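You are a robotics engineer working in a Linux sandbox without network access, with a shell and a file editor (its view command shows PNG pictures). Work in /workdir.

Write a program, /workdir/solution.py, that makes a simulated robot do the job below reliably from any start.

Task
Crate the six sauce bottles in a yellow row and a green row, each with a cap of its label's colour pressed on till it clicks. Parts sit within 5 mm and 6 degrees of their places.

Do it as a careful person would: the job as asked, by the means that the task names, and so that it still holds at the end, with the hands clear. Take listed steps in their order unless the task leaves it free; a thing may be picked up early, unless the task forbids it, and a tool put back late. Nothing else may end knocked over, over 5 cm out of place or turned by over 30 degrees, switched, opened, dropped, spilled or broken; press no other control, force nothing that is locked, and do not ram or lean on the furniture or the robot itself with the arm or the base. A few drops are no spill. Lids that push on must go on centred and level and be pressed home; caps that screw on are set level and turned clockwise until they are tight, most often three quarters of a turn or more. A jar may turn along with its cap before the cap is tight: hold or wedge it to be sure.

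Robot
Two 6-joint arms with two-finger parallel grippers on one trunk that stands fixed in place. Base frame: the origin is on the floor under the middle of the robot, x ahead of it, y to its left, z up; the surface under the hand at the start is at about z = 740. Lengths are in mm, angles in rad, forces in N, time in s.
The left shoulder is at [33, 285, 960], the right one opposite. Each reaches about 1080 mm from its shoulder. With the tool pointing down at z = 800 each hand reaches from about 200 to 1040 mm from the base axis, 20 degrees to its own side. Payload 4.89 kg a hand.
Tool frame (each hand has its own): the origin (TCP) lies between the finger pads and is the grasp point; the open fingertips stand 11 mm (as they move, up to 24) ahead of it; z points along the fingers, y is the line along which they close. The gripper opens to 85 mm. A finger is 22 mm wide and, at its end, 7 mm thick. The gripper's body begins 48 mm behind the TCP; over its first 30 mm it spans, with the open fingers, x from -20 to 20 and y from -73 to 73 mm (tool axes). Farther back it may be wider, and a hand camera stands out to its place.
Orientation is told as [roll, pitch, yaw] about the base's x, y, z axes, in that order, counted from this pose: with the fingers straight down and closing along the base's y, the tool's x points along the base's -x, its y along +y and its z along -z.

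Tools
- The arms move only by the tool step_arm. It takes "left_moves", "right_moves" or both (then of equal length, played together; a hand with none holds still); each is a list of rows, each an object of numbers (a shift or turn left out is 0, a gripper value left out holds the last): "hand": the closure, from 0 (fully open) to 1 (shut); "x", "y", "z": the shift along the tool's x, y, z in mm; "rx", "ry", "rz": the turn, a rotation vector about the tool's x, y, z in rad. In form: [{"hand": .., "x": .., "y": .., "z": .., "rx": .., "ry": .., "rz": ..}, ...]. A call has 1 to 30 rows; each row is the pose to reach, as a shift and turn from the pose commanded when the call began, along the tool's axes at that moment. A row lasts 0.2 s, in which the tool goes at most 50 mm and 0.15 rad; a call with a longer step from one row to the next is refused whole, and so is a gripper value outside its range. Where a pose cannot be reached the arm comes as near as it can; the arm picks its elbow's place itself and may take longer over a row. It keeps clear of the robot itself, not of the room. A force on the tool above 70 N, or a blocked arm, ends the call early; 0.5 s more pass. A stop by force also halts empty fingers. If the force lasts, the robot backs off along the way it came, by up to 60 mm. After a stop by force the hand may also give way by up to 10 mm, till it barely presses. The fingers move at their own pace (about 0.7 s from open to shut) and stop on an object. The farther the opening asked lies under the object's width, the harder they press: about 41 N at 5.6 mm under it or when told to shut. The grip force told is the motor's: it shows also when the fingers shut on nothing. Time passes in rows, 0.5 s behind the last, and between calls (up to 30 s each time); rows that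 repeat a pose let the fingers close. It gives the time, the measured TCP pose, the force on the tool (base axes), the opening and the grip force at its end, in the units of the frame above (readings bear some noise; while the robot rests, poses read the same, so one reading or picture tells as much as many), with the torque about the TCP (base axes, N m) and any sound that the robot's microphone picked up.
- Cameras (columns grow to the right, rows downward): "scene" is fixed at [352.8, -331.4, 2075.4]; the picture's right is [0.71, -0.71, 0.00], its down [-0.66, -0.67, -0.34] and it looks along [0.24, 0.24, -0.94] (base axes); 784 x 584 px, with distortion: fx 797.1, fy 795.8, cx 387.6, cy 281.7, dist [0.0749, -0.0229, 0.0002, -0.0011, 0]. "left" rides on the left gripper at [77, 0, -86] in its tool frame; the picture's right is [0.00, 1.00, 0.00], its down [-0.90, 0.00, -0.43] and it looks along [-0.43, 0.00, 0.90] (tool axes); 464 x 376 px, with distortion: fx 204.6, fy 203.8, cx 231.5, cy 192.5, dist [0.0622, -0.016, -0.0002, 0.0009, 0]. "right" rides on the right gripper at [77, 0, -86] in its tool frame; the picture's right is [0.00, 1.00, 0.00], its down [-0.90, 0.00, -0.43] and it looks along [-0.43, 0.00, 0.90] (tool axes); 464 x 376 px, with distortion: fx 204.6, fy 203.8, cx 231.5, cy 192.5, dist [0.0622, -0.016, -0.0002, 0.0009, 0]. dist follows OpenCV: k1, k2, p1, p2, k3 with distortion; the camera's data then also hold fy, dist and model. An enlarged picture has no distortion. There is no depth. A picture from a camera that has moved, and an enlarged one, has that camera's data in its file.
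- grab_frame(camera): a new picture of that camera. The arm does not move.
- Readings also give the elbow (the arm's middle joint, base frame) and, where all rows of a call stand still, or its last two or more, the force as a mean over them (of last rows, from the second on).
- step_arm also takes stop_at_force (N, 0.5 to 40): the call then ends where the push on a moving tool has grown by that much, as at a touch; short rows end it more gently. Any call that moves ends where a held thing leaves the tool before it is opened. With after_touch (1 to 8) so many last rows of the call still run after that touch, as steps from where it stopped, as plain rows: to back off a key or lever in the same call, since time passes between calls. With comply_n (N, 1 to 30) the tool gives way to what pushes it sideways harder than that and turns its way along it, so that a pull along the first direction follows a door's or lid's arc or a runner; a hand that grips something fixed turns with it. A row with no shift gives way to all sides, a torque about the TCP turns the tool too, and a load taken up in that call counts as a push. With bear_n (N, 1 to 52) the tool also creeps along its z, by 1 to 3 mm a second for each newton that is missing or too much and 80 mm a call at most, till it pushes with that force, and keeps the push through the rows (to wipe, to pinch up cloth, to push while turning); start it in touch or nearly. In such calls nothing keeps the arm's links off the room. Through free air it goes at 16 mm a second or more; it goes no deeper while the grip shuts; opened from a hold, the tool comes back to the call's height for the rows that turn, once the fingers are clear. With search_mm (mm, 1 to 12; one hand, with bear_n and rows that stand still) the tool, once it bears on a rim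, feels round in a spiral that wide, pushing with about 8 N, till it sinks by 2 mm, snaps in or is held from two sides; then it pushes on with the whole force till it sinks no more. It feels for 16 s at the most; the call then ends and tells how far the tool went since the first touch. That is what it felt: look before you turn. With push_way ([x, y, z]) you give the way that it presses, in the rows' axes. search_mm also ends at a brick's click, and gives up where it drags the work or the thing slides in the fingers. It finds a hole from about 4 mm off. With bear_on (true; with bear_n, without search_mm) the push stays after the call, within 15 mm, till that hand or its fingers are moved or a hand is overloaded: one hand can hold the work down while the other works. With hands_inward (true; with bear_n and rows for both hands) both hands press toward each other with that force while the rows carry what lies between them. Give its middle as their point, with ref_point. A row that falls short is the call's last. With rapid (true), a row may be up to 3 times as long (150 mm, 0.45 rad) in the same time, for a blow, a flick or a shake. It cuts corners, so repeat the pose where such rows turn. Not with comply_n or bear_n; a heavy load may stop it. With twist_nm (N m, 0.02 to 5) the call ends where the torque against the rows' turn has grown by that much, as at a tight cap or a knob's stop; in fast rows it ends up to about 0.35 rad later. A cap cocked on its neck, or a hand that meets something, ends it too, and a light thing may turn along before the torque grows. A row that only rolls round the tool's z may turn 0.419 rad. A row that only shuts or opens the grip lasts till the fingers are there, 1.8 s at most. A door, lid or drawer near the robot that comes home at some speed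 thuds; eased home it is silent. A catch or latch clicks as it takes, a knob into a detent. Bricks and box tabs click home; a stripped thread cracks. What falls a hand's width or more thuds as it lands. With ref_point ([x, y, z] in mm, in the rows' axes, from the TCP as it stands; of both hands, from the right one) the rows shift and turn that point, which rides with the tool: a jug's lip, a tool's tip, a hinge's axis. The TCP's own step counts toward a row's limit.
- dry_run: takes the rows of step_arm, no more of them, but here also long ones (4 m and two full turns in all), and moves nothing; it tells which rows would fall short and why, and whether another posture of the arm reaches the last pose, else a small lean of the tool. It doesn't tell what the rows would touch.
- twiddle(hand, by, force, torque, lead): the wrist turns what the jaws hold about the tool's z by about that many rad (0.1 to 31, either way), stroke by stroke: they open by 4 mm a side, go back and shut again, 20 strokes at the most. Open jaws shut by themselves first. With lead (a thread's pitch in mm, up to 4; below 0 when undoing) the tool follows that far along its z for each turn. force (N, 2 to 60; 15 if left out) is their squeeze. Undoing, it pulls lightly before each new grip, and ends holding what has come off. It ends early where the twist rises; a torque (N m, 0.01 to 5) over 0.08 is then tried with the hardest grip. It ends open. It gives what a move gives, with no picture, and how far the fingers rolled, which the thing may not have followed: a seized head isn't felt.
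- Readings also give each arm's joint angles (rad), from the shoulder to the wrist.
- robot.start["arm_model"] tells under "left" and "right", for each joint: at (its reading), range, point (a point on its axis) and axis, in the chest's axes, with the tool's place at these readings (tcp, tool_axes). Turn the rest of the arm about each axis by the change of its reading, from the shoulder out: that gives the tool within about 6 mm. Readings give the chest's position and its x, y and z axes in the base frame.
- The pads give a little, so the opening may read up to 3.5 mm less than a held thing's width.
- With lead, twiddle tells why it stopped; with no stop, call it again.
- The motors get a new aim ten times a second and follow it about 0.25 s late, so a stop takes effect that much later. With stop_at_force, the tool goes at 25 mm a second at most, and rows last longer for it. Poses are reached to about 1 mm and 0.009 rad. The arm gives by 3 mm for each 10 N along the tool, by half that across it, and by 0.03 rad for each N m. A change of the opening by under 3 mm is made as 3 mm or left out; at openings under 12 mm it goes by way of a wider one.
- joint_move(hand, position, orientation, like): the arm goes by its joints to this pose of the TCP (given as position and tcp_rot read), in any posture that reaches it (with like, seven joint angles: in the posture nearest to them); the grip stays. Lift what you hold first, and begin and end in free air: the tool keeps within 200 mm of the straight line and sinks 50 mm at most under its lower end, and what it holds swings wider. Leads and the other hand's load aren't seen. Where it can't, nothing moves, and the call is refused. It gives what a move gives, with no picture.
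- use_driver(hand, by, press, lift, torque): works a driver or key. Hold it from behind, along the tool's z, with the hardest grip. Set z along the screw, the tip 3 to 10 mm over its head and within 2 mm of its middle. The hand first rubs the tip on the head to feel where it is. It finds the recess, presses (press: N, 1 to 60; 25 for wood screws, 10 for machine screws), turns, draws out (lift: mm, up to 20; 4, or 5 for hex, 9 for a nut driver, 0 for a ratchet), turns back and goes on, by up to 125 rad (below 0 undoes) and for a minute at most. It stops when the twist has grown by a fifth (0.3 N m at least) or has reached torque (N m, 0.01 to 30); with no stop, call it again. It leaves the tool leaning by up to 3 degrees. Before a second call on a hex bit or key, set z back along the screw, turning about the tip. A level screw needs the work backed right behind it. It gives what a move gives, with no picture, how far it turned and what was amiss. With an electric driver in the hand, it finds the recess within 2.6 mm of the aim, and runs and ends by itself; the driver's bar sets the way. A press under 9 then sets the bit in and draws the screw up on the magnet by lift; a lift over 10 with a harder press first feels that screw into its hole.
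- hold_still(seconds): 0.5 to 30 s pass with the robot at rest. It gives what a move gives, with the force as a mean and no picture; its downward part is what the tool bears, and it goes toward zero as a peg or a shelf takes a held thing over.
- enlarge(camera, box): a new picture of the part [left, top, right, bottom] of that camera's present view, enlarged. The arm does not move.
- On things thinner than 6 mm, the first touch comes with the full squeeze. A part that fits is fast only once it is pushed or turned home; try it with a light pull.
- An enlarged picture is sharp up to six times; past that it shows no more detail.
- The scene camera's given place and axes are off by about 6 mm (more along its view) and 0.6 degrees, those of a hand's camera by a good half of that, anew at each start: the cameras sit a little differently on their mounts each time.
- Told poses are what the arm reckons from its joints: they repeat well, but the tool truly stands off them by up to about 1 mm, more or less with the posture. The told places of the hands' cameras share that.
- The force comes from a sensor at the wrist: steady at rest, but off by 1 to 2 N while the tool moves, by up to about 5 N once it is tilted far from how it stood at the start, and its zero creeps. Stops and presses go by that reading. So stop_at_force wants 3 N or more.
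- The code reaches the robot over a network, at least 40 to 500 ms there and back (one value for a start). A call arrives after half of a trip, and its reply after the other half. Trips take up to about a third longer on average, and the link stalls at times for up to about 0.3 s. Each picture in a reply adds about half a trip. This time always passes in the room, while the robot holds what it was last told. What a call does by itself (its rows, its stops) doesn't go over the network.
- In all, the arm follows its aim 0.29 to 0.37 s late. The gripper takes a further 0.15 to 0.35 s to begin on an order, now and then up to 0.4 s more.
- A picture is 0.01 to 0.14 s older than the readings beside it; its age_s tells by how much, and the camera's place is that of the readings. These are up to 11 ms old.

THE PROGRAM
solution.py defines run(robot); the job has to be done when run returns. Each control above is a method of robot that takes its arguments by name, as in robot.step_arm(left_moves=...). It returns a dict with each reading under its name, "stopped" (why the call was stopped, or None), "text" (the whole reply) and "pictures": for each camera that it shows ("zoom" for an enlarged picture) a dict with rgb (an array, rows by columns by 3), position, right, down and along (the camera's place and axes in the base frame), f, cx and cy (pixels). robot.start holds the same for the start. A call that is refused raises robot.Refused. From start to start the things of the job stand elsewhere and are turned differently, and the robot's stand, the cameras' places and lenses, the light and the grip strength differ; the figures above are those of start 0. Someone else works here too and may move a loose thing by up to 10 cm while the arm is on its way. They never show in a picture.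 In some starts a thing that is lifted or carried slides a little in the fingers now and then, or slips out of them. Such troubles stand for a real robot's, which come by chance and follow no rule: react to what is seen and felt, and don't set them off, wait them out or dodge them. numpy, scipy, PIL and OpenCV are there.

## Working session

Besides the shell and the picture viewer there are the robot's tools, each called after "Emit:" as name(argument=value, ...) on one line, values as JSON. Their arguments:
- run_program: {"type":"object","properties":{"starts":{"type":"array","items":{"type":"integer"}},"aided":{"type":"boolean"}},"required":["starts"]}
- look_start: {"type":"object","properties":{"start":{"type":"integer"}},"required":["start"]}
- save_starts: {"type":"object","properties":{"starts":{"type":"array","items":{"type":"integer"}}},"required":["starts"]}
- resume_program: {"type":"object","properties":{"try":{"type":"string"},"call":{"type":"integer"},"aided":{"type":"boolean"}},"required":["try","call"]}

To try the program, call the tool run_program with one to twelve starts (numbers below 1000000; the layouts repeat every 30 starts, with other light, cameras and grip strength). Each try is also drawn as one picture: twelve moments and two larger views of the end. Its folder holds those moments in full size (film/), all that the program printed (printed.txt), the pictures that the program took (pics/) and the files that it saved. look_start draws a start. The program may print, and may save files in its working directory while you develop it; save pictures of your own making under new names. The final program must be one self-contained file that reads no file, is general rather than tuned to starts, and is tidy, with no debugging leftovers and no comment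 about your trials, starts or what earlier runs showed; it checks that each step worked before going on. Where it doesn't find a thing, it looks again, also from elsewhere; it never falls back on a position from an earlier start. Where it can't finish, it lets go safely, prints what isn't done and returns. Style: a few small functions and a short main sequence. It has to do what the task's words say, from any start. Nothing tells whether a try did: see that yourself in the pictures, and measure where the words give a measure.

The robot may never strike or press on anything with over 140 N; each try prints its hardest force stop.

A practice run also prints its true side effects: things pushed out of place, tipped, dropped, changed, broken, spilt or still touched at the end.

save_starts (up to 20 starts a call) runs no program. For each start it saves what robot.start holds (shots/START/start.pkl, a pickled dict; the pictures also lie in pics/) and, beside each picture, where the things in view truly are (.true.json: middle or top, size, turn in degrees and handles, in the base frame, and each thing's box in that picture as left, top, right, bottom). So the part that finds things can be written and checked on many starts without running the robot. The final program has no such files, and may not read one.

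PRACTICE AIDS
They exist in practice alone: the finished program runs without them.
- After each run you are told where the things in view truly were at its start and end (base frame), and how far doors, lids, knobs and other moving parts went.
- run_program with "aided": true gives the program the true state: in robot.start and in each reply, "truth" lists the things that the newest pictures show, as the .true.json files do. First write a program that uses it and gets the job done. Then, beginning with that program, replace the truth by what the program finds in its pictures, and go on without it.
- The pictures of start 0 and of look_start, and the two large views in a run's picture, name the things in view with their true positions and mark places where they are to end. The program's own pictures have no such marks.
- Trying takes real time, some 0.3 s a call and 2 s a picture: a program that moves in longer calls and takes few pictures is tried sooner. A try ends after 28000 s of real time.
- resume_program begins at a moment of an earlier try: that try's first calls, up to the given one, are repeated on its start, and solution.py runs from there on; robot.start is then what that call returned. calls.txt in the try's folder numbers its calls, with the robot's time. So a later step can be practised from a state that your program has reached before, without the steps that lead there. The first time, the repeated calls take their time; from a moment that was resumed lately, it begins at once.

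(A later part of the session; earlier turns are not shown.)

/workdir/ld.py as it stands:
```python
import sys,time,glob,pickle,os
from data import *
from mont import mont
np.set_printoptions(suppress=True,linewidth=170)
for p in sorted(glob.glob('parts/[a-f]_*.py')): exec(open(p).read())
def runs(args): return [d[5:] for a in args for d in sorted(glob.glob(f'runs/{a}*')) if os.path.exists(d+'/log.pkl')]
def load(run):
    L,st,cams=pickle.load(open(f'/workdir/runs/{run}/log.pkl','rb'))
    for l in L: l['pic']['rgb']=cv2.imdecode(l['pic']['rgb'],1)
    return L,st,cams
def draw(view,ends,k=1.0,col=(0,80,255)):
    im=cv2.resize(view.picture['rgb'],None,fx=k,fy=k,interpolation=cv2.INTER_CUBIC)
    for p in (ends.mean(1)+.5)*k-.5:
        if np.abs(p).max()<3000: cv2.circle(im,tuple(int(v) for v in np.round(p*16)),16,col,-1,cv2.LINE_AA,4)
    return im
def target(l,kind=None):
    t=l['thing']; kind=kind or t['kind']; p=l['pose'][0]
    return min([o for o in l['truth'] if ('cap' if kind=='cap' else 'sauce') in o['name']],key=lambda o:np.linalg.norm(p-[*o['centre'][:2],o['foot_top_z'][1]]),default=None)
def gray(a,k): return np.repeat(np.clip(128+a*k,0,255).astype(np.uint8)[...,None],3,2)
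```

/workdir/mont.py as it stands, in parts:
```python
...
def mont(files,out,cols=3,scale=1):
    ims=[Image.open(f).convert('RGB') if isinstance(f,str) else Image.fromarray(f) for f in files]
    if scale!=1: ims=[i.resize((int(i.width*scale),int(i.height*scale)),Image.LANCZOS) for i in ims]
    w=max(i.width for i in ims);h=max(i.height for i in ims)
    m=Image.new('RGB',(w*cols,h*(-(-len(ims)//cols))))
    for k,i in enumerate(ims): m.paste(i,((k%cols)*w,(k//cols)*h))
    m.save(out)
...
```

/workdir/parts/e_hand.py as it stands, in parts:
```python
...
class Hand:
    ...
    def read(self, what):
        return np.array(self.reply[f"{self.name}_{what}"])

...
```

```bash
cd /workdir; sed -n 330,680p solution.py
```

```text
    ends, mixes = (part[::thinning] for part in kind.outline)
    total, weight = np.zeros(len(feet)), np.full(len(feet), 0.5)
    for view in views:
        seen = view.shows(feet + ends[..., 2].mean() * UP)
        if kind is BOTTLE:      # from straight above, the shoulder hides the label
            seen &= np.linalg.norm((view.camera()[0] - feet)[:, :2], axis=1) > 70
        if seen.any():
            total[seen] += match(view, view.project(facing(view, ends, feet[seen])), mixes, gap)
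            weight[seen] += 1
    return total / weight


def colour_of(views, kind, foot):
    """The colour just inside a thing's outline. Yellow, even in glare, has no more green than red."""
    ends, mixes = kind.outline
    paint = []
    for view in views:
        if evidence([view], kind, foot[None])[0] > 0.25:
            middles, normals = middles_and_normals(view.project(facing(view, ends, foot)))
            paint.append(sample(view.log, (middles + 4 * np.sign(mixes @ PAINT)[:, None] * normals)[None]))
    if paint:
        return "green" if np.nanpercentile(np.array(paint) @ [-1, 1, 0], 80) > 0.11 else "yellow"


def find_loose(views, kind, count, feet):
    """Up to so many things of a kind, sought at these places, the clearest first."""
    around = np.mgrid[-6:7:2, -6:7:2, 0:1].reshape(3, -1).T
    rough = evidence(views, kind, feet, gap=4, thinning=3)
    found = []
    for _ in range(count + 6):
        near = feet[rough.argmax()] + around
        rough[np.linalg.norm(feet - near.mean(axis=0), axis=1) < 1.9 * kind.radius] = -1
        fine = evidence(views, kind, near)
        if fine.max() > 0.4:
            found.append((fine.max(), *near[fine.argmax()]))
    feet = np.array(sorted(found, reverse=True)[:count]).reshape(-1, 4)[:, 1:]
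    return [Thing(kind, colour_of(views, kind, foot), foot[:2]) for foot in feet]


# ---------------------------------------------------------------- the arms

POINTING_DOWN = np.diag([-1.0, 1.0, -1.0])
TRAVEL_HEIGHT = 1000.0      # an empty hand clears the bottles here
READY_OPENING = 50.0
HANDOVER = np.array([520, 0, 1200.0])
STRETCH = 805.0             # how far from the shoulder the wrist is sent at most


def orientation(yaw, lean=0.0):
    """The tool's axes: pointing down, turned by yaw, with the fingers leaning forward."""
    return Rotation.from_euler("ZY", [yaw, -lean]).as_matrix() @ POINTING_DOWN


def row(shift, rotation=(0, 0, 0)):
    return dict(zip(("x", "y", "z", "rx", "ry", "rz"), map(float, (*shift, *rotation))))


def eased(count):
    return (1 - np.cos(np.linspace(0, np.pi, count + 1)))[:, None] / 2


class Hand:
    def __init__(self, robot, name):
        self.robot, self.name, self.reply = robot, name, robot.start
        self.side = 1 if name == "left" else -1
        self.shoulder = np.array([60, 420 * self.side, 960.0])
        self.home = np.array([400, 400 * self.side, 1150.0])
        self.lens = robot.start["pictures"][name]
        self.error, self.clicked = np.zeros(6), False
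        position, axes = self.pose()
        camera, camera_axes = View(self.lens, self.error).camera()
        self.mount = axes.T @ (camera - position), axes.T @ camera_axes

    def read(self, what):
        return np.array(self.reply[f"{self.name}_{what}"])

    def pose(self):
        return self.read("position"), Rotation.from_euler("xyz", self.read("tcp_rot")).as_matrix() @ POINTING_DOWN

    def point(self, offset):
        """Where a point that rides with the tool is now."""
        position, axes = self.pose()
        return position + axes @ offset

    def bearing(self, xy):
        return np.arctan2(xy[1] - self.shoulder[1], xy[0] - self.shoulder[0])

    def wrist(self, position, axes):
        """Where the wrist is for this pose of the tool, and how far the arm stretches for it."""
        reach = position - 242 * axes[:, 2] - self.shoulder
        heading = np.arctan2(reach[1], reach[0]) + self.side * np.arcsin(138 / max(np.hypot(*reach[:2]), 139))
        outward = turn(heading)[:, 0]
        link = np.cross(axes[:, 2], np.cross(UP, outward))
        reach -= 100 * link / np.linalg.norm(link)
        return reach + self.shoulder, np.hypot(reach @ outward, reach[2])

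    def reaches(self, position, axes):
        """Whether this pose is neither too far out nor too near the robot's own body."""
        back = position - 242 * axes[:, 2]
        return back[0] > 245 and distance(back, self.shoulder) > 305 and self.wrist(position, axes)[1] < STRETCH

    def step(self, rows, **options):
        self.reply = self.robot.step_arm(**{f"{self.name}_moves": rows}, **options)
        self.clicked |= "snap" in str(self.reply.get("heard"))
        return self.reply["stopped"]

    def path(self, goal, goal_axes):
        """Rows to a pose, on a curve that keeps near the robot and so away from the leaflet."""
        position, axes = self.pose()
        first, last = Rotation.from_matrix([axes @ POINTING_DOWN, goal_axes @ POINTING_DOWN]).as_rotvec()
        near, far = sorted([position, np.array(goal, float)], key=lambda p: p[0])
        via = np.array([max(near[0], self.home[0]), far[1], (near[2] + far[2]) / 2])
        for count in range(1, 200):
            t = eased(count)
            points = (1 - t) ** 2 * position + 2 * t * (1 - t) * via + t ** 2 * goal
            turns = (1 - t) * first + t * last
            if all(np.linalg.norm(np.diff(values, axis=0), axis=1).max() < most
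                   for values, most in ((points, 47), (turns, 0.135))):
                break
        turns = Rotation.from_matrix(axes.T @ Rotation.from_rotvec(turns).as_matrix() @ POINTING_DOWN)
        return list(map(row, (points - position) @ axes, turns.as_rotvec()))[1:]

    def go(self, goal, axes=POINTING_DOWN):
        for _ in range(4):
            rows = self.path(goal, axes)
            if self.step(rows if len(rows) <= 30 else rows[:20]) or len(rows) <= 30:
                break
        if np.linalg.norm(self.pose()[0] - goal) > 8:
            raise Setback(self.reply["stopped"] or f"the {self.name} hand did not get where it was sent")

    def shift(self, by, pace=45, **options):
        """Moves in a straight line, by at most pace in a row; tells why it stopped, if it did."""
        by = np.asarray(by, float) @ self.pose()[1]
        return self.step([row(t * by) for t in eased(int(1.57 * np.linalg.norm(by) / pace) + 1)[1:]], **options)

    def rise_to(self, height):
        for _ in range(2):      # a move ends early where a thing slips out
            if self.pose()[0][2] < height - 2:
                self.shift((height - self.pose()[0][2]) * UP)

    def grip(self, opening):
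        self.step([{"hand": 1 - opening / 85}])

    def is_holding(self):
        return self.read("opening") > 10 and self.read("finger_force") > 10

    def park(self):
        if np.linalg.norm(self.pose()[0] - self.home) > 10:
            self.rise_to(TRAVEL_HEIGHT)
            self.go(self.home)

    def view(self, box):
        reply = self.robot.enlarge(camera=self.name, box=[int(edge) for edge in box])
        return View(reply["pictures"]["zoom"], self.error)

    def view_of(self, foot, radius, low, high):
        """An enlarged picture of the space round this foot point, between two heights over it."""
        corners = foot + np.array([(x, y, z) for x in (-radius, radius) for y in (-radius, radius)
                                   for z in (low, high)]) @ self.level_axes().T
        pixels = project(corners, self.point(self.mount[0]), self.pose()[1] @ self.mount[1], self.lens)
        size = np.array(self.lens["rgb"].shape[1::-1])
        return self.view([*np.clip(pixels.min(axis=0), 0, size - 40), *np.clip(pixels.max(axis=0), 40, size - 1)])

    def level_axes(self):
        axes = self.pose()[1]
        return turn(np.arctan2(-axes[0, 1], axes[1, 1]))


# ---------------------------------------------------------------- planning a grip

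# Balls (x, y, z, radius in the tool's frame) that cover the open fingers, gripper and camera.
HAND_BALLS = np.array([(0, side * y, z, radius) for side in (1, -1)
                       for y, z, radius in [(30, 8, 12), (37, -14, 15), (44, -36, 19), (48, -60, 22)]]
                      + [(0, 0, -75, 36), (0, 0, -110, 40), (0, 0, -150, 42), (0, 0, -195, 45), (0, 0, -242, 55),
                         (83, 0, -99, 26), (55, 0, -115, 15), (-42, 0, -125, 20)], float)
LEANS = np.radians([0, 4, 8, 12, 16, 24, 32, -16, -28])
CYLINDERS = {BOTTLE: [(28.5, 125), (23, 145), (18, 192)], CAP: [(18, 16)]}      # radius, height


@dataclass
class Cell:
    colour: str
    offset: tuple
    holds: list = field(default_factory=list)
    pressed: bool = False

    def needs(self):
        return (BOTTLE, CAP, None)[len(self.holds)]


@dataclass
class Scene:
    crate: np.ndarray = None
    leaflet: np.ndarray = None
    cells: list = field(default_factory=list)
    loose: list = field(default_factory=list)
    setbacks: list = field(default_factory=list)    # where the things lay that gave trouble

    def place(self, cell, kind):
        """Where the foot of such a thing belongs in this cell."""
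        return np.r_[placed([*cell.offset, 0], self.crate)[:2], kind.seat]

    def wanted(self, things):
        """How many of each kind and colour the cells still need beyond these things."""
        needed = Counter((kind, cell.colour) for cell in self.cells for kind in (BOTTLE, CAP) if kind not in cell.holds)
        return needed - Counter((thing.kind, thing.colour) for thing in things)

    def crated(self, rows=()):
        """The bottles that stand in the crate, or that will once the rows of these colours are full."""
        return [Thing(BOTTLE, cell.colour, self.place(cell, BOTTLE)[:2])
                for cell in self.cells if cell.holds or cell.colour in rows]

    def obstacles(self, *places):
        """All loose and crated things but those at these places."""
        return [thing for thing in self.loose + self.crated() if all(distance(thing.xy, xy) > 20 for xy in places)]

    def open_spot(self, side):
        """The spot of the table before one shoulder that lies farthest from everything."""
        spots = GRID[(abs(GRID[..., :2] - [540, 150 * side]) < 120).all(axis=-1)]
        return spots[self.gaps(spots, self.loose).argmax()]

    def setbacks_with(self, thing):
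        return sum(distance(thing.xy, xy) < 25 for xy in self.setbacks)

    def gaps(self, points, things):
        """How far each point is from the crate, the leaflet and these things."""
        gaps = [np.linalg.norm(np.maximum(abs(relative(points, self.crate)) - CRATE_SIZE, 0), axis=1)]
        if self.leaflet is not None:
            u, v, z = relative(points, self.leaflet).T
            gaps.append(np.max([0.451 * z - 0.892 * u, abs(v) - LEAFLET_HALF_WIDTH, z - LEAFLET_HEIGHT], axis=0))
        for thing in things:
            apart = np.linalg.norm(points[:, :2] - thing.xy, axis=1)
            gaps += [np.hypot(np.maximum(apart - radius, 0), np.maximum(points[:, 2] - TABLE - height, 0))
                     for radius, height in CYLINDERS[thing.kind]]
        return np.min(gaps, axis=0)


@dataclass
class Plan:
    merit: float
    hand: Hand
    thing: Thing
    place: np.ndarray           # where its foot is to go
    lean: float
    pick_yaw: float
    place_yaw: float
    held: np.ndarray = None     # while the thing is gripped: its foot, in the tool's frame


def grip_position(kind, foot, axes):
    return foot + kind.grip_height * UP - kind.grip_ahead * axes[:, 2]


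def best_yaw(hand, kind, foot, lean, scene, others):
    """The merit and yaw of the grip at this place that leaves the hand most room."""
    choices = [(-np.inf, 0.0)]
    for twist in np.radians(np.arange(-135, 136, 15)):
        yaw = hand.bearing(foot) + twist
        axes = orientation(yaw, lean)
        position = grip_position(kind, foot, axes)
        if abs(yaw) < 2.9 and hand.reaches(np.r_[position[:2], kind.carry], axes):
            balls = np.vstack([position + HAND_BALLS[:, :3] @ axes.T, hand.wrist(position, axes)[0]])
            room = (scene.gaps(balls, others) - np.r_[HAND_BALLS[:, 3], 60]).min()
            if room > 0:
                choices.append((min(room, 20) - 3 * abs(twist) - max(7.5 * lean, -30 * lean), yaw))
    return max(choices)


def choose_plan(hands, scene, things, place):
    """Which of these things goes to this place, with which hand and how."""
    plans = []
    for thing in [thing for thing in things if scene.setbacks_with(thing) < SETBACKS_EACH]:
        for hand, lean in product([hand for hand in hands if hand.side * thing.xy[1] > -220], LEANS):
            pick = best_yaw(hand, thing.kind, thing.foot(), lean, scene, scene.obstacles(thing.xy))
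            put = best_yaw(hand, thing.kind, place, lean, scene, scene.obstacles(thing.xy, place))
            merit = pick[0] + put[0] + hand.side * thing.xy[1] / 100
            if np.isfinite(merit):
                plans.append(Plan(merit, hand, thing, place, lean, pick[1], put[1]))
    return max(plans, key=lambda plan: plan.merit, default=None)


def gets_hemmed_in(hands, scene, cap):
    """Whether the bottles that are crated before this cap's turn leave the hands too little room."""
    bottles = scene.crated(rows=("green", cap.colour))
    return all(best_yaw(hand, CAP, cap.foot(), lean, scene, bottles)[0] < 8 for hand, lean in product(hands, LEANS))


# ---------------------------------------------------------------- looking over the table

SURVEY_HEIGHT = 1175.0
SURVEY_STOPS = [(510, 100, 0.0), (690, 100, 0.17), (690, -100, 0.17), (510, -100, 0.0)]     # x, y, lean
SURVEY_TILES = [(0, 0, 270, 220), (194, 0, 464, 220)]
SURVEY_SHIFTS = [(0, 0), (-150, -45), (70, 40), (-60, 35)]


def survey(hands, attempt):
    """Views of the whole table from both hands side by side; each attempt looks from elsewhere."""
    views, (dx, dy) = [], SURVEY_SHIFTS[attempt % len(SURVEY_SHIFTS)]
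    for x, y, lean in SURVEY_STOPS:
        paths = [hand.path([x + dx, y + dy + 210 * hand.side, SURVEY_HEIGHT], orientation(0, lean)) for hand in hands]
        count = max(map(len, paths))
        left, right = (path + path[-1:] * (count - len(path)) for path in paths)
        reply = hands[0].robot.step_arm(left_moves=left, right_moves=right)
        for hand in hands:
            hand.reply = reply
            views += [hand.view(tile) for tile in SURVEY_TILES]
    return views


def crate_view(hand, scene):
    return hand.view_of(np.r_[scene.crate[:2], TABLE], 125, 60, 82)


def measure_crate(hands, scene):
    """Looks at the crate from several sides with each camera, which also calibrates it."""
    poses = []
    for hand, other in zip(hands, hands[::-1]):
        other.park()
        views = []
        for twist, ahead in [(-1.2, -15), (0, -35), (0, 45), (1.2, -15)]:
            yaw = hand.bearing(scene.crate) + twist
            hand.go(placed([ahead, 0, TRAVEL_HEIGHT - TABLE], [*scene.crate[:2], yaw]), orientation(yaw))
            views.append(crate_view(hand, scene))
        score, values = calibrate(views, scene.crate)
        if score < 0.65:
            raise Setback("the crate is not where it seemed to be")
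        hand.error[:] = values[3:]
        poses.append(values[:3])
    if distance(*poses) > 5:
        raise Setback("the crate has moved")
    scene.crate = np.mean(poses, axis=0)


def find_supplies(views, scene):
    """The loose bottles and caps that these views show."""
    found, feet = [], GRID[::2, ::2].reshape(-1, 3)
    for kind in (BOTTLE, CAP):
        count = sum(kind not in cell.holds for cell in scene.cells)
        found += find_loose(views, kind, count, feet[scene.gaps(feet, found) > kind.radius - 6])
    return found


def follow_crate(views, scene):
    """Updates the crate's pose if these views show it better elsewhere."""
    rough = find_crate(views)[1]
    rough[2] += np.pi * np.round((scene.crate[2] - rough[2]) / np.pi)
    (here, _), (there, pose) = fit_crate(views, scene.crate), fit_crate(views, rough)
    if there > here + 0.1:
        scene.crate = pose
```

```bash
cd /workdir; sed -n 680,975p solution.py
```

```text
def take_stock(hands, scene, attempt, views=()):
    """Finds the loose things anew, and looks again from elsewhere while any is missing."""
    views = list(views)
    for extra in range(3):
        if extra or not views:
            park(hands)
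            views += survey(hands, attempt + extra)
            follow_crate(views, scene)
        found = find_supplies(views, scene)
        if not scene.wanted(found):
            break
    for thing in scene.loose:       # one that was seen before may only be hidden now
        if scene.wanted(found)[thing.kind, thing.colour] and all(distance(thing.xy, t.xy) > 30 for t in found):
            found.append(thing)
    scene.loose = found


def explore(hands, scene):
    """Finds the crate, the leaflet and the loose things, and gives each cell its colour."""
    for attempt in range(4):
        views = survey(hands, attempt)
        scene.crate = find_crate(views)[1]
        try:
            measure_crate(hands, scene)
            break
        except Setback as setback:
            print(f"Looking again: {setback}.")
            park(hands)
    else:
        raise Setback("the crate was not found, so nothing is crated")
    score, leaflet = find_leaflet(views, scene.crate)
    scene.leaflet = leaflet if score > 0.1 else None
    back = 1 if turn(scene.crate[2])[0, 1] > 0 else -1
    for colour, side in (("green", back), ("yellow", -back)):
        cells = [Cell(colour, (CELL_PITCH * u, CELL_PITCH * side / 2)) for u in (-1, 0, 1)]
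        scene.cells += sorted(cells, key=lambda cell: -scene.place(cell, BOTTLE)[0])
    take_stock(hands, scene, attempt, views)


def park(hands):
    for hand in sorted(hands, key=lambda hand: hand.pose()[0][2]):
        hand.park()


# ---------------------------------------------------------------- the steps

def sight(hand, outline, foot, reach, complaint):
    """Where the foot of a thing is, seen close up; if it does not show, seen from higher up."""
    radius, heights = np.linalg.norm(outline[0][..., :2], axis=-1).max(), outline[0][..., 2]
    for margin in (5, 25):
        view = hand.view_of(foot, radius + reach + margin, heights.min(), heights.max())
        score, seen = locate(view, outline, foot, reach)
        if score > 0.45:
            return seen, view
        hand.shift(20 * UP)
    raise Setback(complaint)


def check_grip(hand, kind):
    if not hand.is_holding() or abs(hand.read("opening") - kind.grip_width) > 4:
        raise Setback("it is not in the fingers")


def close_on(hand, kind, foot, position):
    """Moves gently to this position and grips; gives the thing's foot in the tool's frame."""
    if hand.shift(position - hand.pose()[0], pace=15, stop_at_force=8):
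        raise Setback("the fingers met something")
    hand.grip(0)
    check_grip(hand, kind)
    position, axes = hand.pose()
    return (foot - position) @ axes * [1, 0, 1]


def pick(plan):
    """Grips the thing on the table, once two looks agree on its place; tells if it lay on its top."""
    hand, thing, kind = plan.hand, plan.thing, plan.thing.kind
    axes = orientation(plan.pick_yaw, plan.lean)
    hand.go(np.r_[grip_position(kind, thing.foot(), axes)[:2], TRAVEL_HEIGHT], axes)
    hand.grip(READY_OPENING)
    first, high = sight(hand, kind.outline, thing.foot(), 10, "it is not where it was")
    upturned = kind is CAP and locate(high, CAP_HOLLOW, first, 2)[0] > 0.6
    hand.shift(grip_position(kind, first, axes) + 45 * UP - hand.pose()[0])
    foot, low = sight(hand, kind.outline, first, 8, "it has moved")
    if distance(first, foot) > 3:
        raise Setback("it has moved")
    if colour_of([high, low], kind, foot) not in (thing.colour, None):
        raise Setback("it has the other colour")
    thing.xy, plan.held = foot[:2], close_on(hand, kind, foot, grip_position(kind, foot, axes))
    return upturned


def turn_over(plan, taker, scene):
    """Holds an upturned cap out level for the other hand, which grips it from its top and goes on."""
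    giver, obstacles = plan.hand, scene.obstacles(plan.place)
    _, yaw, lean = max((*best_yaw(taker, CAP, plan.place, lean, scene, obstacles), lean) for lean in LEANS)
    giving = Rotation.from_euler("ZX", giver.side * np.radians([35, -90])).as_matrix()
    taking = Rotation.from_euler("ZY", np.radians([-55 * giver.side, 90])).as_matrix()
    outward, axes = taking @ UP, taking @ orientation(0, lean)
    giver.park()
    check_grip(giver, CAP)
    giver.go(HANDOVER, giving @ orientation(0, plan.lean))
    check_grip(giver, CAP)
    foot = giver.point(plan.held) - CAP.height * outward
    position = foot + CAP.grip_height * outward - CAP.grip_ahead * axes[:, 2]
    taker.grip(READY_OPENING)
    try:
        taker.go(position + 80 * outward, axes)
        held = close_on(taker, CAP, foot, position)
        giver.grip(READY_OPENING)
        plan.hand, plan.lean, plan.held, plan.place_yaw = taker, lean, held, yaw
    finally:
        if plan.hand is giver:
            taker.grip(READY_OPENING)
        taker.shift(80 * outward)
        park([taker, giver])


def carry(plan, place, yaw):
    """Lifts the held thing clear of all others and brings it over this place."""
    hand, kind, axes = plan.hand, plan.thing.kind, orientation(yaw, plan.lean)
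    hand.shift(30 * UP)
    check_grip(hand, kind)
    hand.rise_to(kind.carry)
    check_grip(hand, kind)
    hand.go(np.r_[(place - axes @ plan.held)[:2], kind.carry], axes)
    check_grip(hand, kind)


def let_go(plan):
    plan.hand.grip(READY_OPENING)
    plan.held = None
    plan.hand.shift(50 * UP)


def set_down(plan):
    """Lowers the held thing till it stands, and lets it go."""
    if plan.hand.is_holding():
        plan.hand.shift((TABLE - 8 - plan.hand.point(plan.held)[2]) * UP, pace=15, stop_at_force=5)
    let_go(plan)


def free_hand(plan):
    """After a setback: what the hand still holds is set down where it was taken."""
    hand = plan.hand
    if plan.held is not None and hand.is_holding():
        with suppress(Setback):
            carry(plan, plan.thing.foot(), plan.pick_yaw)
            hand.shift(plan.thing.foot() + 28 * UP - hand.point(plan.held))
        set_down(plan)
    hand.grip(READY_OPENING)
    hand.rise_to(TRAVEL_HEIGHT)


def lay_aside(plan, scene):
    plan.hand.shift(plan.place + 28 * UP - plan.hand.point(plan.held))
    set_down(plan)
    foot, _ = sight(plan.hand, CAP.outline, plan.place, 8, "it is not where it was laid")
    scene.loose.append(Thing(CAP, plan.thing.colour, foot[:2]))


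def lower_bottle(hand, held, place):
    """Lowers the held bottle into a cell till it stands; tells whether it got to the floor."""
    if hand.shift(place + 92 * UP - hand.point(held), stop_at_force=7):
        return False
    foot = hand.point(held)
    score, seen = locate_held_bottle(hand.view_of(foot, 32, 0, 190), foot)
    slip = seen - foot if score > 0.3 else np.zeros(3)
    hand.shift((place - foot - slip) * [1, 1, 0])
    touched = hand.shift(-104 * UP, stop_at_force=7)
    return bool(touched) and hand.point(held)[2] + slip[2] < place[2] + 12


def crate_bottle(plan, scene, cell):
    hand = plan.hand
    score, pose = fit_crate([crate_view(hand, scene)], scene.crate)
    partly_hidden = sum(BOTTLE in other.holds for other in scene.cells) >= 2
    if score < (0.2 if partly_hidden else 0.4) or distance(pose, scene.crate) > 5:
        raise Setback("the crate has moved")
    scene.crate = pose
    place = scene.place(cell, BOTTLE)
    for u, v in [(0, 0), (0, 0), (2, 2), (-2, -2), (2, -2), (-2, 2)]:
        if lower_bottle(hand, plan.held, place + turn(scene.crate[2]) @ [u, v, 0]) or not hand.is_holding():
            break
        hand.shift(15 * UP)
    else:
        raise Setback("it does not go into the cell")
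    let_go(plan)
    sight(hand, NECK, place, 7, "it does not show in the cell")
    cell.holds.append(BOTTLE)


def lower_cap(hand, held, bottle):
    """Sets the held cap on the bottle's neck; tells whether it went over the mouth."""
    seat = (CAP.seat - BOTTLE.seat) * UP
    hand.shift(bottle + seat + 65 * UP - hand.point(held))
    bottle, _ = sight(hand, NECK, bottle, 7, "no open bottle shows in the cell")
    hand.shift(bottle + seat + 24 * UP - hand.point(held))
    touched = hand.shift(-32 * UP, pace=4, stop_at_force=5)
    return bool(touched) and hand.point(held)[2] < CAP.seat + 8


def press_cap(hand, cap, lean):
    """Presses on the middle of a cap with the shut fingertips; tells whether it sank home."""
    tip = np.array([11 * np.sign(lean), 0, 24])
    down = [float(part) for part in -UP @ hand.pose()[1]]
    hand.grip(0)
    hand.shift(cap + (CAP.height + 8) * UP - hand.point(tip))
    hand.shift(-14 * UP, pace=2, stop_at_force=5)
    touch = hand.point(tip)[2]
    for force in (30, 50):
        hand.step([row([0, 0, 0])] * 7, bear_n=force, push_way=down)
        sunk = touch - hand.point(tip)[2] > 1.0
        if sunk and hand.clicked:
            break
    hand.shift(65 * UP)
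    return sunk or hand.clicked


def cap_bottle(plan, scene, cell):
    hand = plan.hand
    hand.clicked = False
    for _ in range(3):
        if lower_cap(hand, plan.held, scene.place(cell, BOTTLE)) or not hand.is_holding():
            break
        hand.shift(15 * UP)
    else:
        raise Setback("it does not go over the mouth")
    cap = np.r_[hand.point(plan.held)[:2], CAP.seat]
    let_go(plan)
    pressed = False
    for _ in range(3):
        cap, _ = sight(hand, CAP.outline, cap, 5, "it is not on the bottle")
        if pressed:
            break
        pressed = press_cap(hand, cap, plan.lean)
    cell.holds.append(CAP)
    cell.pressed = pressed


def transfer(hands, scene, plan, finish, *details):
    """Brings a thing over its place and finishes there; after a setback, takes stock anew."""
    other = hands[plan.hand is hands[0]]
    other.park()
    scene.loose.remove(plan.thing)
    try:
        if pick(plan):
            turn_over(plan, other, scene)
        carry(plan, plan.place, plan.place_yaw)
        finish(plan, scene, *details)
        plan.hand.rise_to(TRAVEL_HEIGHT)
    except (Setback, plan.hand.robot.Refused) as setback:
        print(f"Setback with a {plan.thing.colour} {plan.thing.kind.name}: {setback}.")
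        free_hand(plan)
        scene.setbacks.append(plan.thing.xy)
        if len(scene.setbacks) > SETBACKS_IN_ALL:
            raise Setback("too much goes wrong") from setback
        take_stock(hands, scene, attempt=scene.setbacks_with(plan.thing) - 1)


def rescue_caps(hands, scene):
    """While the crate is empty: caps that its bottles would hem in are laid out in the open."""
    for _ in range(len(scene.cells)):
        caps = [thing for thing in scene.loose if thing.kind is CAP and gets_hemmed_in(hands, scene, thing)]
        plan = caps and choose_plan(hands, scene, caps, scene.open_spot(np.sign(caps[0].xy[1])))
        if not plan:
            break
        transfer(hands, scene, plan, lay_aside)


def fill_crate(hands, scene):
    for colour, kind, cell in product(("green", "yellow"), (BOTTLE, CAP), scene.cells):
        while cell.colour == colour and cell.needs() is kind:
            things = [thing for thing in scene.loose if (thing.kind, thing.colour) == (kind, colour)]
            plan = choose_plan(hands, scene, things, scene.place(cell, kind))
            if not plan:
                break
            transfer(hands, scene, plan, crate_bottle if kind is BOTTLE else cap_bottle, cell)


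def run(robot):
    hands, scene = [Hand(robot, "left"), Hand(robot, "right")], Scene()
    try:
        explore(hands, scene)
        rescue_caps(hands, scene)
        fill_crate(hands, scene)
        if scene.wanted([]):
            take_stock(hands, scene, attempt=0)
            fill_crate(hands, scene)
        park(hands)
    except (Setback, robot.Refused) as trouble:
        print(f"Not finished: {trouble}.")
    for cell in scene.cells:
        if not cell.pressed:
            lack = f"has no {cell.needs().name}" if cell.needs() else "has a cap that did not click"
            print(f"Not done: a cell of the {cell.colour} row {lack}.")
```

```bash
cd /workdir; cut -c1-200 runs/023_start142/calls.txt | awk 'NR>=270 && NR<=400' | tr '\n' ';'; echo; ls runs/023_start142/pics | grep png | tr '\n' ' '; ls runs/023_start142/film; cat replay.py
```

```text
270 504.9 s step_arm;271 507.9 s step_arm;272 509.5 s step_arm;273 510.9 s step_arm;274 511.3 s enlarge;275 513.5 s step_arm;276 514.7 s step_arm;277 517.3 s step_arm;278 519.7 s step_arm;279 521.3 s step_arm;280 521.7 s enlarge;281 525.1 s step_arm;282 526.9 s step_arm;283 527.2 s enlarge;284 529.8 s step_arm;285 530.1 s enlarge;286 533.2 s step_arm;287 535.0 s step_arm;288 536.4 s step_arm;289 539.0 s step_arm;290 541.6 s step_arm;291 542.9 s step_arm;292 543.2 s enlarge;293 544.8 s step_arm;294 547.4 s step_arm;295 549.0 s step_arm;296 550.5 s step_arm;297 550.8 s enlarge;298 552.2 s step_arm;299 552.5 s enlarge;300 553.9 s step_arm;301 555.1 s step_arm;302 559.3 s step_arm;303 562.9 s step_arm;304 563.3 s enlarge;305 563.8 s enlarge;306 564.3 s enlarge;307 564.8 s enlarge;308 567.6 s step_arm;309 567.9 s enlarge;310 568.5 s enlarge;311 569.0 s enlarge;312 569.5 s enlarge;313 572.6 s step_arm;314 573.0 s enlarge;315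 573.5 s enlarge;316 574.0 s enlarge;317 574.5 s enlarge;318 577.2 s step_arm;319 577.6 s enlarge;320 578.1 s enlarge;321 578.6 s enlarge;322 579.1 s enlarge;323 583.6 s step_arm;324 587.2 s step_arm;325 590.4 s step_arm;326 590.8 s enlarge;327 591.3 s enlarge;328 591.8 s enlarge;329 592.3 s enlarge;330 594.9 s step_arm;331 595.2 s enlarge;332 595.7 s enlarge;333 596.2 s enlarge;334 596.7 s enlarge;335 599.7 s step_arm;336 600.0 s enlarge;337 600.5 s enlarge;338 601.0 s enlarge;339 601.5 s enlarge;340 604.1 s step_arm;341 604.4 s enlarge;342 604.9 s enlarge;343 605.4 s enlarge;344 605.9 s enlarge;345 614.0 s step_arm;346 618.0 s step_arm;347 620.0 s step_arm;348 620.3 s enlarge;349 622.9 s step_arm;350 623.3 s enlarge;351 626.3 s step_arm;352 628.6 s step_arm;353 630.0 s step_arm;354 632.7 s step_arm;355 635.3 s step_arm;356 636.5 s step_arm;357 636.8 s enlarge;358 638.4 s step_arm;359 641.3 s step_arm;360 642.9 s step_arm;361 644.3 s step_arm;362 644.6 s enlarge;363 646.8 s step_arm;364 648.3 s step_arm;365 651.0 s step_arm;366 653.4 s step_arm;367 655.0 s step_arm;368 655.3 s enlarge;369 660.6 s step_arm;370 665.2 s step_arm;371 667.0 s step_arm;372 667.4 s enlarge;373 668.8 s step_arm;374 669.1 s enlarge;375 670.5 s step_arm;376 671.7 s step_arm;377 675.5 s step_arm;378 679.1 s step_arm;379 679.5 s enlarge;380 680.0 s enlarge;381 680.5 s enlarge;382 681.0 s enlarge;383 683.8 s step_arm;384 684.1 s enlarge;385 684.6 s enlarge;386 685.1 s enlarge;387 685.6 s enlarge;388 688.6 s step_arm;389 688.9 s enlarge;390 689.4 s enlarge;391 690.0 s enlarge;392 690.5 s enlarge;393 693.2 s step_arm;394 693.6 s enlarge;395 694.1 s enlarge;396 694.6 s enlarge;397 695.1 s enlarge;398 701.1 s step_arm;399 703.1 s step_arm;400 706.4 s step_arm;
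000_left.png 000_right.png 000_scene.png 002_zoom.png 003_zoom.png 004_zoom.png 005_zoom.png 008_zoom.png 009_zoom.png 010_zoom.png 011_zoom.png 013_zoom.png 015_zoom.png 016_zoom.png 017_zoom.png 019_zoom.png 020_zoom.png 022_zoom.png 023_zoom.png 027_zoom.png 029_zoom.png 032_zoom.png 034_zoom.png 039_zoom.png 041_zoom.png 044_zoom.png 046_zoom.png 052_zoom.png 054_zoom.png 062_zoom.png 065_zoom.png 071_zoom.png 077_zoom.png 080_zoom.png 087_zoom.png 090_zoom.png 096_zoom.png 101_zoom.png 103_zoom.png 110_zoom.png 113_zoom.png 119_zoom.png 125_zoom.png 127_zoom.png 129_zoom.png 136_zoom.png 137_zoom.png 138_zoom.png 139_zoom.png 141_zoom.png 142_zoom.png 143_zoom.png 144_zoom.png 147_zoom.png 148_zoom.png 149_zoom.png 150_zoom.png 152_zoom.png 153_zoom.png 154_zoom.png 155_zoom.png 160_zoom.png 162_zoom.png 170_zoom.png 176_zoom.png 182_zoom.png 187_zoom.png 189_zoom.png 197_zoom.png 202_zoom.png 209_zoom.png 213_zoom.png 215_zoom.png 223_zoom.png 228_zoom.png 235_zoom.png 238_zoom.png 240_zoom.png 247_zoom.png 249_zoom.png 254_zoom.png 259_zoom.png 261_zoom.png 267_zoom.png 269_zoom.png 275_zoom.png 279_zoom.png 281_zoom.png 288_zoom.png 290_zoom.png 295_zoom.png 300_zoom.png 302_zoom.png 309_zoom.png 315_zoom.png 321_zoom.png 324_zoom.png 326_zoom.png 334_zoom.png 339_zoom.png 341_zoom.png 346_zoom.png 347_zoom.png 348_zoom.png 349_zoom.png 352_zoom.png 353_zoom.png 354_zoom.png 355_zoom.png 357_zoom.png 358_zoom.png 359_zoom.png 360_zoom.png 362_zoom.png 363_zoom.png 364_zoom.png 365_zoom.png 369_zoom.png 370_zoom.png 371_zoom.png 372_zoom.png 374_zoom.png 375_zoom.png 376_zoom.png 377_zoom.png 380_zoom.png 381_zoom.png 382_zoom.png 383_zoom.png 385_zoom.png 386_zoom.png 387_zoom.png 388_zoom.png 392_zoom.png 394_zoom.png 402_zoom.png 407_zoom.png 413_zoom.png 418_zoom.png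 420_zoom.png 425_zoom.png 426_zoom.png 427_zoom.png 428_zoom.png 430_zoom.png 431_zoom.png 432_zoom.png 433_zoom.png 435_zoom.png 436_zoom.png 437_zoom.png 438_zoom.png 440_zoom.png 441_zoom.png 442_zoom.png 443_zoom.png 448_zoom.png 449_zoom.png 450_zoom.png 451_zoom.png 453_zoom.png 454_zoom.png 455_zoom.png 456_zoom.png 458_zoom.png 459_zoom.png 460_zoom.png 461_zoom.png 463_zoom.png 464_zoom.png 465_zoom.png 466_zoom.png 470_zoom.png 472_zoom.png 478_zoom.png 479_zoom.png 480_zoom.png 481_zoom.png 483_zoom.png 484_zoom.png 485_zoom.png 486_zoom.png 488_zoom.png 489_zoom.png 490_zoom.png 491_zoom.png 493_zoom.png 494_zoom.png 495_zoom.png 496_zoom.png 500_zoom.png 502_zoom.png 508_zoom.png 509_zoom.png 510_zoom.png 511_zoom.png 513_zoom.png 514_zoom.png 515_zoom.png 516_zoom.png 518_zoom.png 519_zoom.png 520_zoom.png 521_zoom.png 523_zoom.png 524_zoom.png 525_zoom.png 526_zoom.png 530_zoom.png 531_zoom.png 532_zoom.png 533_zoom.png 535_zoom.png 536_zoom.png 537_zoom.png 538_zoom.png 541_zoom.png 542_zoom.png 543_zoom.png 544_zoom.png 546_zoom.png 547_zoom.png 548_zoom.png 549_zoom.png 553_zoom.png 554_zoom.png 555_zoom.png 556_zoom.png 558_zoom.png 559_zoom.png 560_zoom.png 561_zoom.png 563_zoom.png 564_zoom.png 565_zoom.png 566_zoom.png 568_zoom.png 569_zoom.png 570_zoom.png 571_zoom.png 576_zoom.png 577_zoom.png 578_zoom.png 579_zoom.png 581_zoom.png 582_zoom.png 583_zoom.png 584_zoom.png 586_zoom.png 587_zoom.png 588_zoom.png 589_zoom.png 591_zoom.png 592_zoom.png 593_zoom.png 594_zoom.png 598_zoom.png 599_zoom.png 600_zoom.png 601_zoom.png 603_zoom.png 604_zoom.png 605_zoom.png 606_zoom.png 608_zoom.png 609_zoom.png 610_zoom.png 611_zoom.png 614_zoom.png 615_zoom.png 616_zoom.png 617_zoom.png 621_zoom.png 622_zoom.png 623_zoom.png 624_zoom.png 626_zoom.png 627_zoom.png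 628_zoom.png 629_zoom.png 631_zoom.png 632_zoom.png 633_zoom.png 634_zoom.png 636_zoom.png 637_zoom.png 638_zoom.png 639_zoom.png 00_0s.png
01_43s.png
02_74s.png
03_119s.png
04_177s.png
05_222s.png
06_315s.png
07_391s.png
08_539s.png
09_743s.png
10_825s.png
11_958s.png
exec(open('ld.py').read())
import json,types,truth
from PIL import Image
def zooms(run):
    out=[]
    for f in sorted(glob.glob(f'runs/{run}/pics/*_zoom.png')):
        j=json.load(open(f[:-3]+'json')); p={k:(np.array(v) if isinstance(v,list) else v) for k,v in j.items()}
        p['rgb']=np.array(Image.open(f).convert('RGB')); p['file']=f; out.append(p)
    return out
def explored(run):
    Z=zooms(run); err=[np.zeros(6),np.zeros(6)]; sc=Scene()
    views=[View(p,err[(i//2)%2]) for i,p in enumerate(Z[:16])]
    sc.crate=find_crate(views)[1]; poses=[]
    for h in (0,1):
        s,v=calibrate([View(p,err[h]) for p in Z[16+4*h:20+4*h]],sc.crate); err[h][:]=v[3:]; poses.append(v[:3])
    sc.crate=np.mean(poses,0); s,sc.leaflet=find_leaflet(views,sc.crate)
    back = 1 if turn(sc.crate[2])[0, 1] > 0 else -1
    for colour, side in (("green", back), ("yellow", -back)):
        cells = [Cell(colour, (CELL_PITCH * u, CELL_PITCH * side / 2)) for u in (-1, 0, 1)]
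        sc.cells += sorted(cells, key=lambda cell: -sc.place(cell, BOTTLE)[0])
    sc.loose=find_supplies(views,sc)
    return Z,err,sc
def show(things): return [(t.colour and t.colour[0]+t.kind.name[0],*t.xy.round().tolist()) for t in things]
```

```bash
cd /workdir; cat > t_142.py <<'EOF'
exec(open('replay.py').read())
from PIL import Image
ids=[315,321,324,326,334,339,341,392,394,402,407,413,418,420]
ims=[np.array(Image.open(f'runs/023_start142/pics/{i:03d}_zoom.png').convert('RGB')) for i in ids]
for i,im in zip(ids,ims):
    j=json.load(open(f'runs/023_start142/pics/{i:03d}_zoom.json')); print(i,im.shape,np.round(j['position'],1),np.round(j['along'],2))
mont(ims,'v/m.png',5,0.5)
EOF
python t_142.py
```

```text
315 (380, 464, 3) [ 602.5  119.8 1080.5] [ 0.3  -0.31 -0.9 ]
321 (380, 464, 3) [ 603.   119.  1092.8] [ 0.3  -0.31 -0.9 ]
324 (380, 464, 3) [ 395.6  254.2 1086.7] [ 0.38 -0.19 -0.9 ]
326 (380, 464, 3) [397.5 253.7 898.3] [ 0.38 -0.19 -0.9 ]
334 (380, 464, 3) [ 526.7  100.9 1094.6] [ 0.36 -0.25 -0.9 ]
339 (380, 464, 3) [ 525.4  100.9 1086.9] [ 0.36 -0.25 -0.9 ]
341 (380, 464, 3) [ 525.6  100.9 1107.6] [ 0.36 -0.25 -0.9 ]
392 (380, 464, 3) [ 628.8 -169.8 1085.3] [ 0.33  0.28 -0.9 ]
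394 (380, 464, 3) [ 630.2 -168.7  897.1] [ 0.33  0.28 -0.9 ]
402 (380, 464, 3) [ 533.7    5.1 1092.4] [ 0.32  0.29 -0.9 ]
407 (380, 464, 3) [ 532.1    6.8 1080.8] [ 0.32  0.29 -0.9 ]
413 (380, 464, 3) [ 533.9    6.6 1090.6] [ 0.32  0.29 -0.9 ]
418 (380, 464, 3) [ 153.2 -579.6 1116.1] [-0.03  0.02 -1.  ]
420 (380, 464, 3) [ 153.9 -578.9 1136.6] [-0.03  0.02 -1.  ]
```

View /workdir/v/m.png

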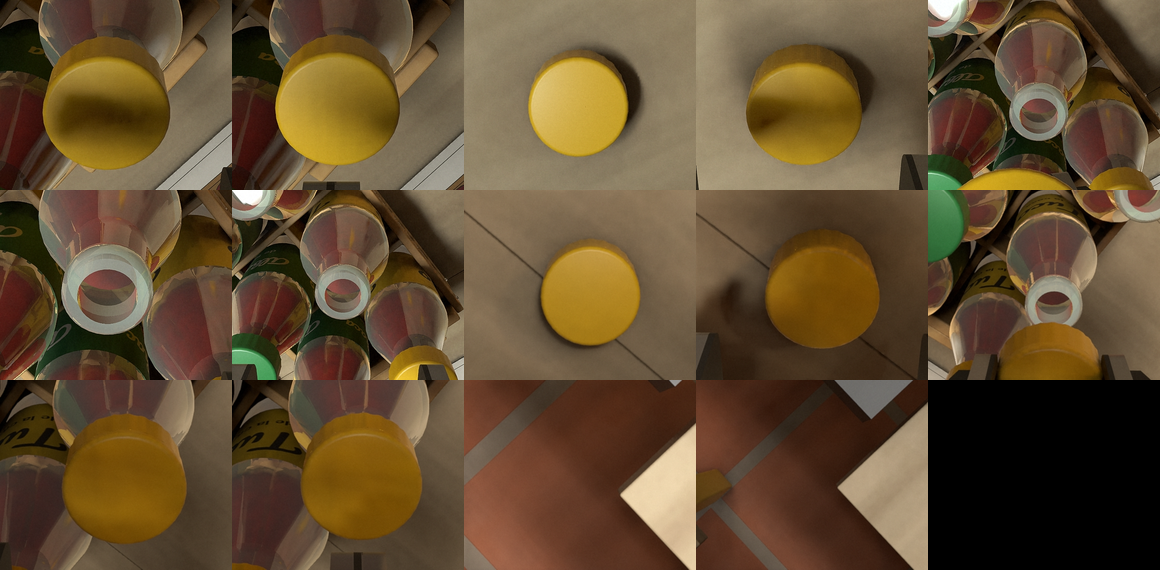

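```bash
cd /workdir; cat > t_142.py <<'EOF'
exec(open('replay.py').read())
from PIL import Image
ids=[309,334,402,170,197,223]
ims=[np.array(Image.open(f'runs/023_start142/pics/{i:03d}_zoom.png').convert('RGB')) for i in ids]
for i,im in zip(ids,ims):
    j=json.load(open(f'runs/023_start142/pics/{i:03d}_zoom.json')); print(i,im.shape,np.round(j['position'],1),np.round(j['along'],3),round(j['f']),round(j['cx']),round(j['cy']))
mont(ims,'v/m.png',3,1.0)
EOF
python t_142.py
```

```text
309 (380, 464, 3) [ 602.3  118.1 1095.8] [ 0.297 -0.31  -0.903] 802 230 248
334 (380, 464, 3) [ 526.7  100.9 1094.6] [ 0.356 -0.246 -0.902] 794 234 246
402 (380, 464, 3) [ 533.7    5.1 1092.4] [ 0.323  0.29  -0.901] 786 230 247
170 (380, 464, 3) [ 601.3  -45.2 1093.8] [ 0.352  0.242 -0.904] 786 236 247
197 (380, 464, 3) [ 537.    39.8 1094.9] [ 0.334 -0.268 -0.904] 794 234 242
223 (380, 464, 3) [ 460.5   50.6 1076.5] [ 0.447 -0.414 -0.793] 718 232 312
```

View /workdir/v/m.png

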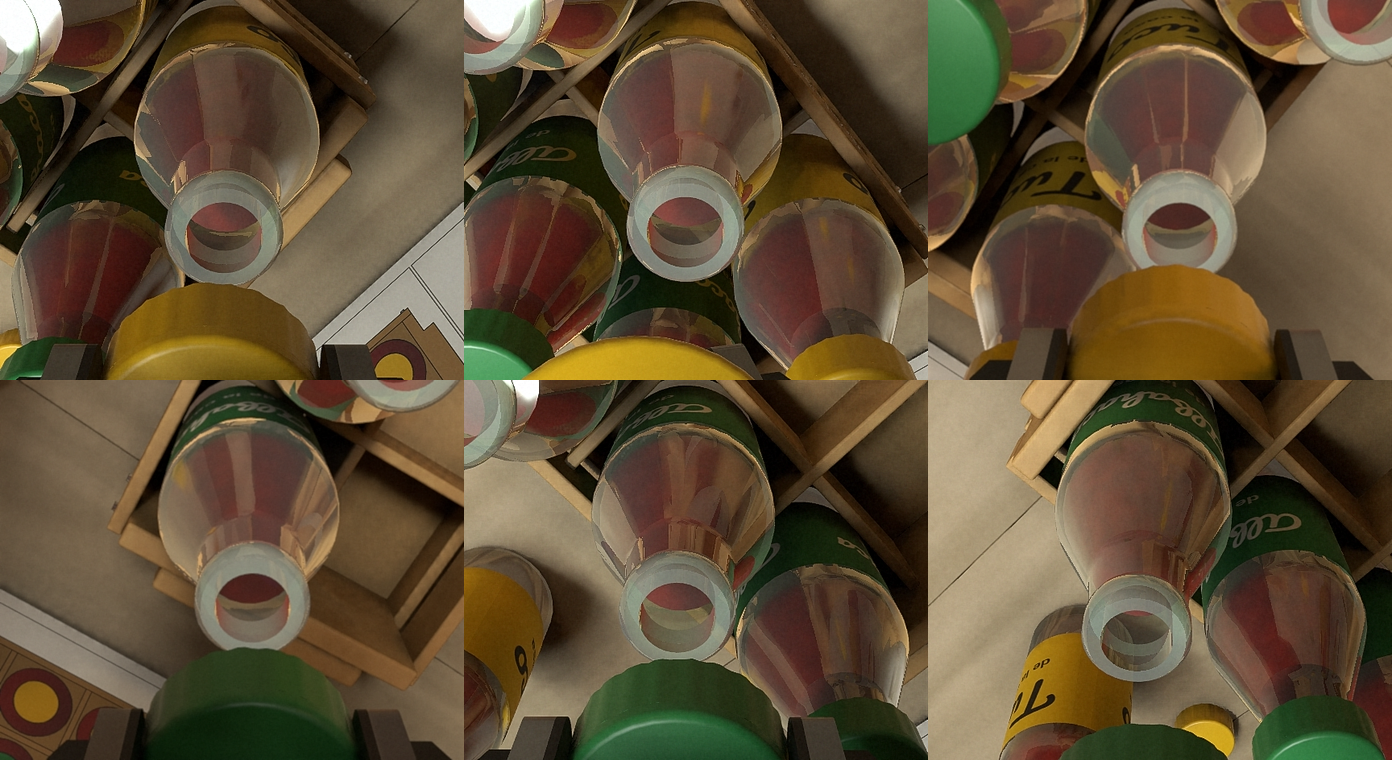

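View /workdir/runs/023_start142/film/08_539s.png

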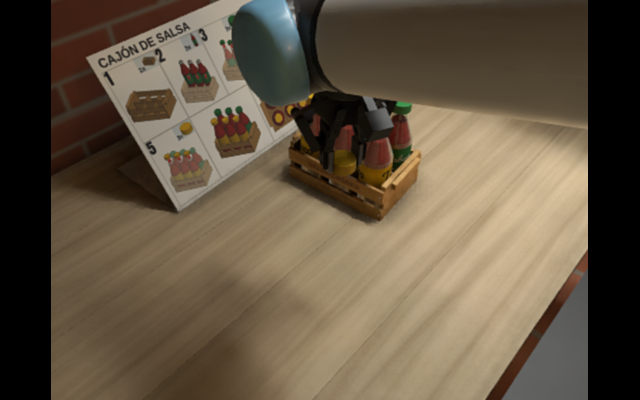

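```bash
cd /workdir; cmp solution.py solution_v4.py && echo same; cat > solution.py <<'EOF'
import numpy as np
def show(tag, r):
    print(tag, {k: r[k] for k in ("time_s","left_position","left_opening","left_finger_force","left_ft_force","stopped") if k in r}, r.get("heard"))
def run(robot):
    show("start", robot.start)
    print(robot.start.get("text"))
    r = robot.grab_frame(camera="left")
    r = robot.enlarge(camera="left", box=[130, 150, 330, 370])
    r = robot.hold_still(seconds=1)
    show("still", r)
    r = robot.grab_frame(camera="left")
    r = robot.grab_frame(camera="scene")
EOF
```

```text
same
```

Emit:
resume_program(try="023_start142", call=291)

```text
start 142: the program ran to its end; ended at 547 s after 5 calls; force stops 0; side effects: tuco bottle cap is still touched; picture: runs/024_start142/film.png
truly, at the start (base frame, mm): bottle crate middle [594.0, 24.0, 781.0], turned 5.0 degrees; yellow label sauce bottle middle [576.0, 202.0, 830.0], turned -37.0 degrees; yellow label sauce bottle middle [598.0, -131.0, 830.0], turned -71.0 degrees; yellow label sauce bottle middle [672.0, 260.0, 830.0], turned -173.0 degrees; green label sauce bottle middle [833.0, -219.0, 830.0], turned 16.0 degrees; green label sauce bottle middle [760.0, 395.0, 830.0], turned 178.0 degrees; green label sauce bottle middle [600.0, -311.0, 830.0], turned 72.0 degrees; yellow bottle cap middle [466.0, 221.0, 748.0], turned -50.0 degrees; yellow bottle cap middle [687.0, -119.0, 748.0], turned -60.0 degrees; yellow bottle cap middle [533.0, 323.0, 748.0], turned -14.0 degrees; green bottle cap middle [362.0, 46.0, 748.0], turned -170.0 degrees; green bottle cap middle [410.0, 347.0, 748.0], turned -82.0 degrees; green bottle cap middle [748.0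, -237.0, 748.0], turned -66.0 degrees; leaflet middle [875.0, 111.0, 873.0], turned -88.0 degrees
truly, at the end (base frame, mm): bottle crate middle [594.0, 24.0, 781.0], turned 5.0 degrees; yellow label sauce bottle middle [589.0, 59.0, 838.0], turned -49.0 degrees; yellow label sauce bottle middle [524.0, 51.0, 838.0], turned -64.0 degrees; yellow label sauce bottle middle [656.0, 65.0, 838.0], turned 156.0 degrees; green label sauce bottle middle [530.0, -17.0, 838.0], turned 41.0 degrees; green label sauce bottle middle [661.0, -2.0, 838.0], turned 146.0 degrees; green label sauce bottle middle [596.0, -9.0, 838.0], turned 102.0 degrees; yellow bottle cap middle [576.0, 64.0, 1029.0], turned -42.0 degrees; yellow bottle cap middle [687.0, -119.0, 748.0], turned -60.0 degrees; yellow bottle cap middle [656.0, 65.0, 923.0], turned -48.0 degrees; green bottle cap middle [596.0, -9.0, 923.0], turned -158.0 degrees; green bottle cap middle [530.0, -17.0, 923.0], turned 137.0 degrees; green bottle cap middle [661.0, -2.0, 923.0], turned -46.0 degrees; leaflet middle [875.0, 111.0, 873.0], turned -88.0 degrees
start {'time_s': 542.9, 'left_position': [590.2, 57.8, 1007.6], 'left_opening': 32.8, 'left_finger_force': 23.3, 'left_ft_force': [0.2, -0.5, 0.0], 'stopped': None} None
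time_s: 542.9
left_position: [590.2, 57.8, 1007.6]
left_tcp_rot: [-0.002, -0.002, -0.6]
left_ft_force: [0.2, -0.5, 0.0]
left_moment: [0.08, 0.04, -0.02]
left_opening: 32.8
left_finger_force: 23.3
left_joint angles: [0.389, 0.363, 0.0, 1.487, 1.852, 1.569, -0.213]
left_elbow: [196.9, 356.0, 1357.0]
right_position: [400.4, -400.5, 1150.0]
right_tcp_rot: [-0.003, -0.002, 0.002]
right_ft_force: [0.0, 0.9, -0.3]
right_moment: [-0.15, 0.01, -0.01]
right_opening: 0.0
right_finger_force: 30.1
right_joint angles: [-0.346, -0.428, 0.0, 1.883, 1.459, 1.573, -0.347]
right_elbow: [-104.0, -354.0, 1346.9]
left joints allow a turn about the tool's z of: [2.793, -3.142]
chest position: [0.0, 0.0, 960.1]
chest axes: [[1.0, 0.0, 0.0], [0.0, 1.0, 0.0], [0.0, 0.0, 1.0]]
still {'time_s': 545.7, 'left_position': [590.2, 57.8, 1007.4], 'left_opening': 33.3, 'left_finger_force': 23.4, 'left_ft_force': [0.4, -0.4, -0.1], 'stopped': None} None
```

```bash
cd /workdir; ls runs/024_start142/pics | tail; cat > t_142.py <<'EOF'
exec(open('replay.py').read())
from PIL import Image
fs=sorted(glob.glob('runs/024_start142/pics/*.png'))
fs=[f for f in fs if 'scene' not in f and 'right' not in f][-4:]
print(fs)
ims=[np.array(Image.open(f).convert('RGB')) for f in fs]
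ims=[cv2.resize(i,(464,380)) for i in ims]
mont(ims,'v/m.png',2,1.4)
EOF
python t_142.py
```

```text
335_left.json
335_left.png
336_zoom.json
336_zoom.png
338_left.json
338_left.png
339_scene.json
339_scene.png
['runs/024_start142/pics/335_left.png', 'runs/024_start142/pics/336_zoom.png', 'runs/024_start142/pics/338_left.png']
```

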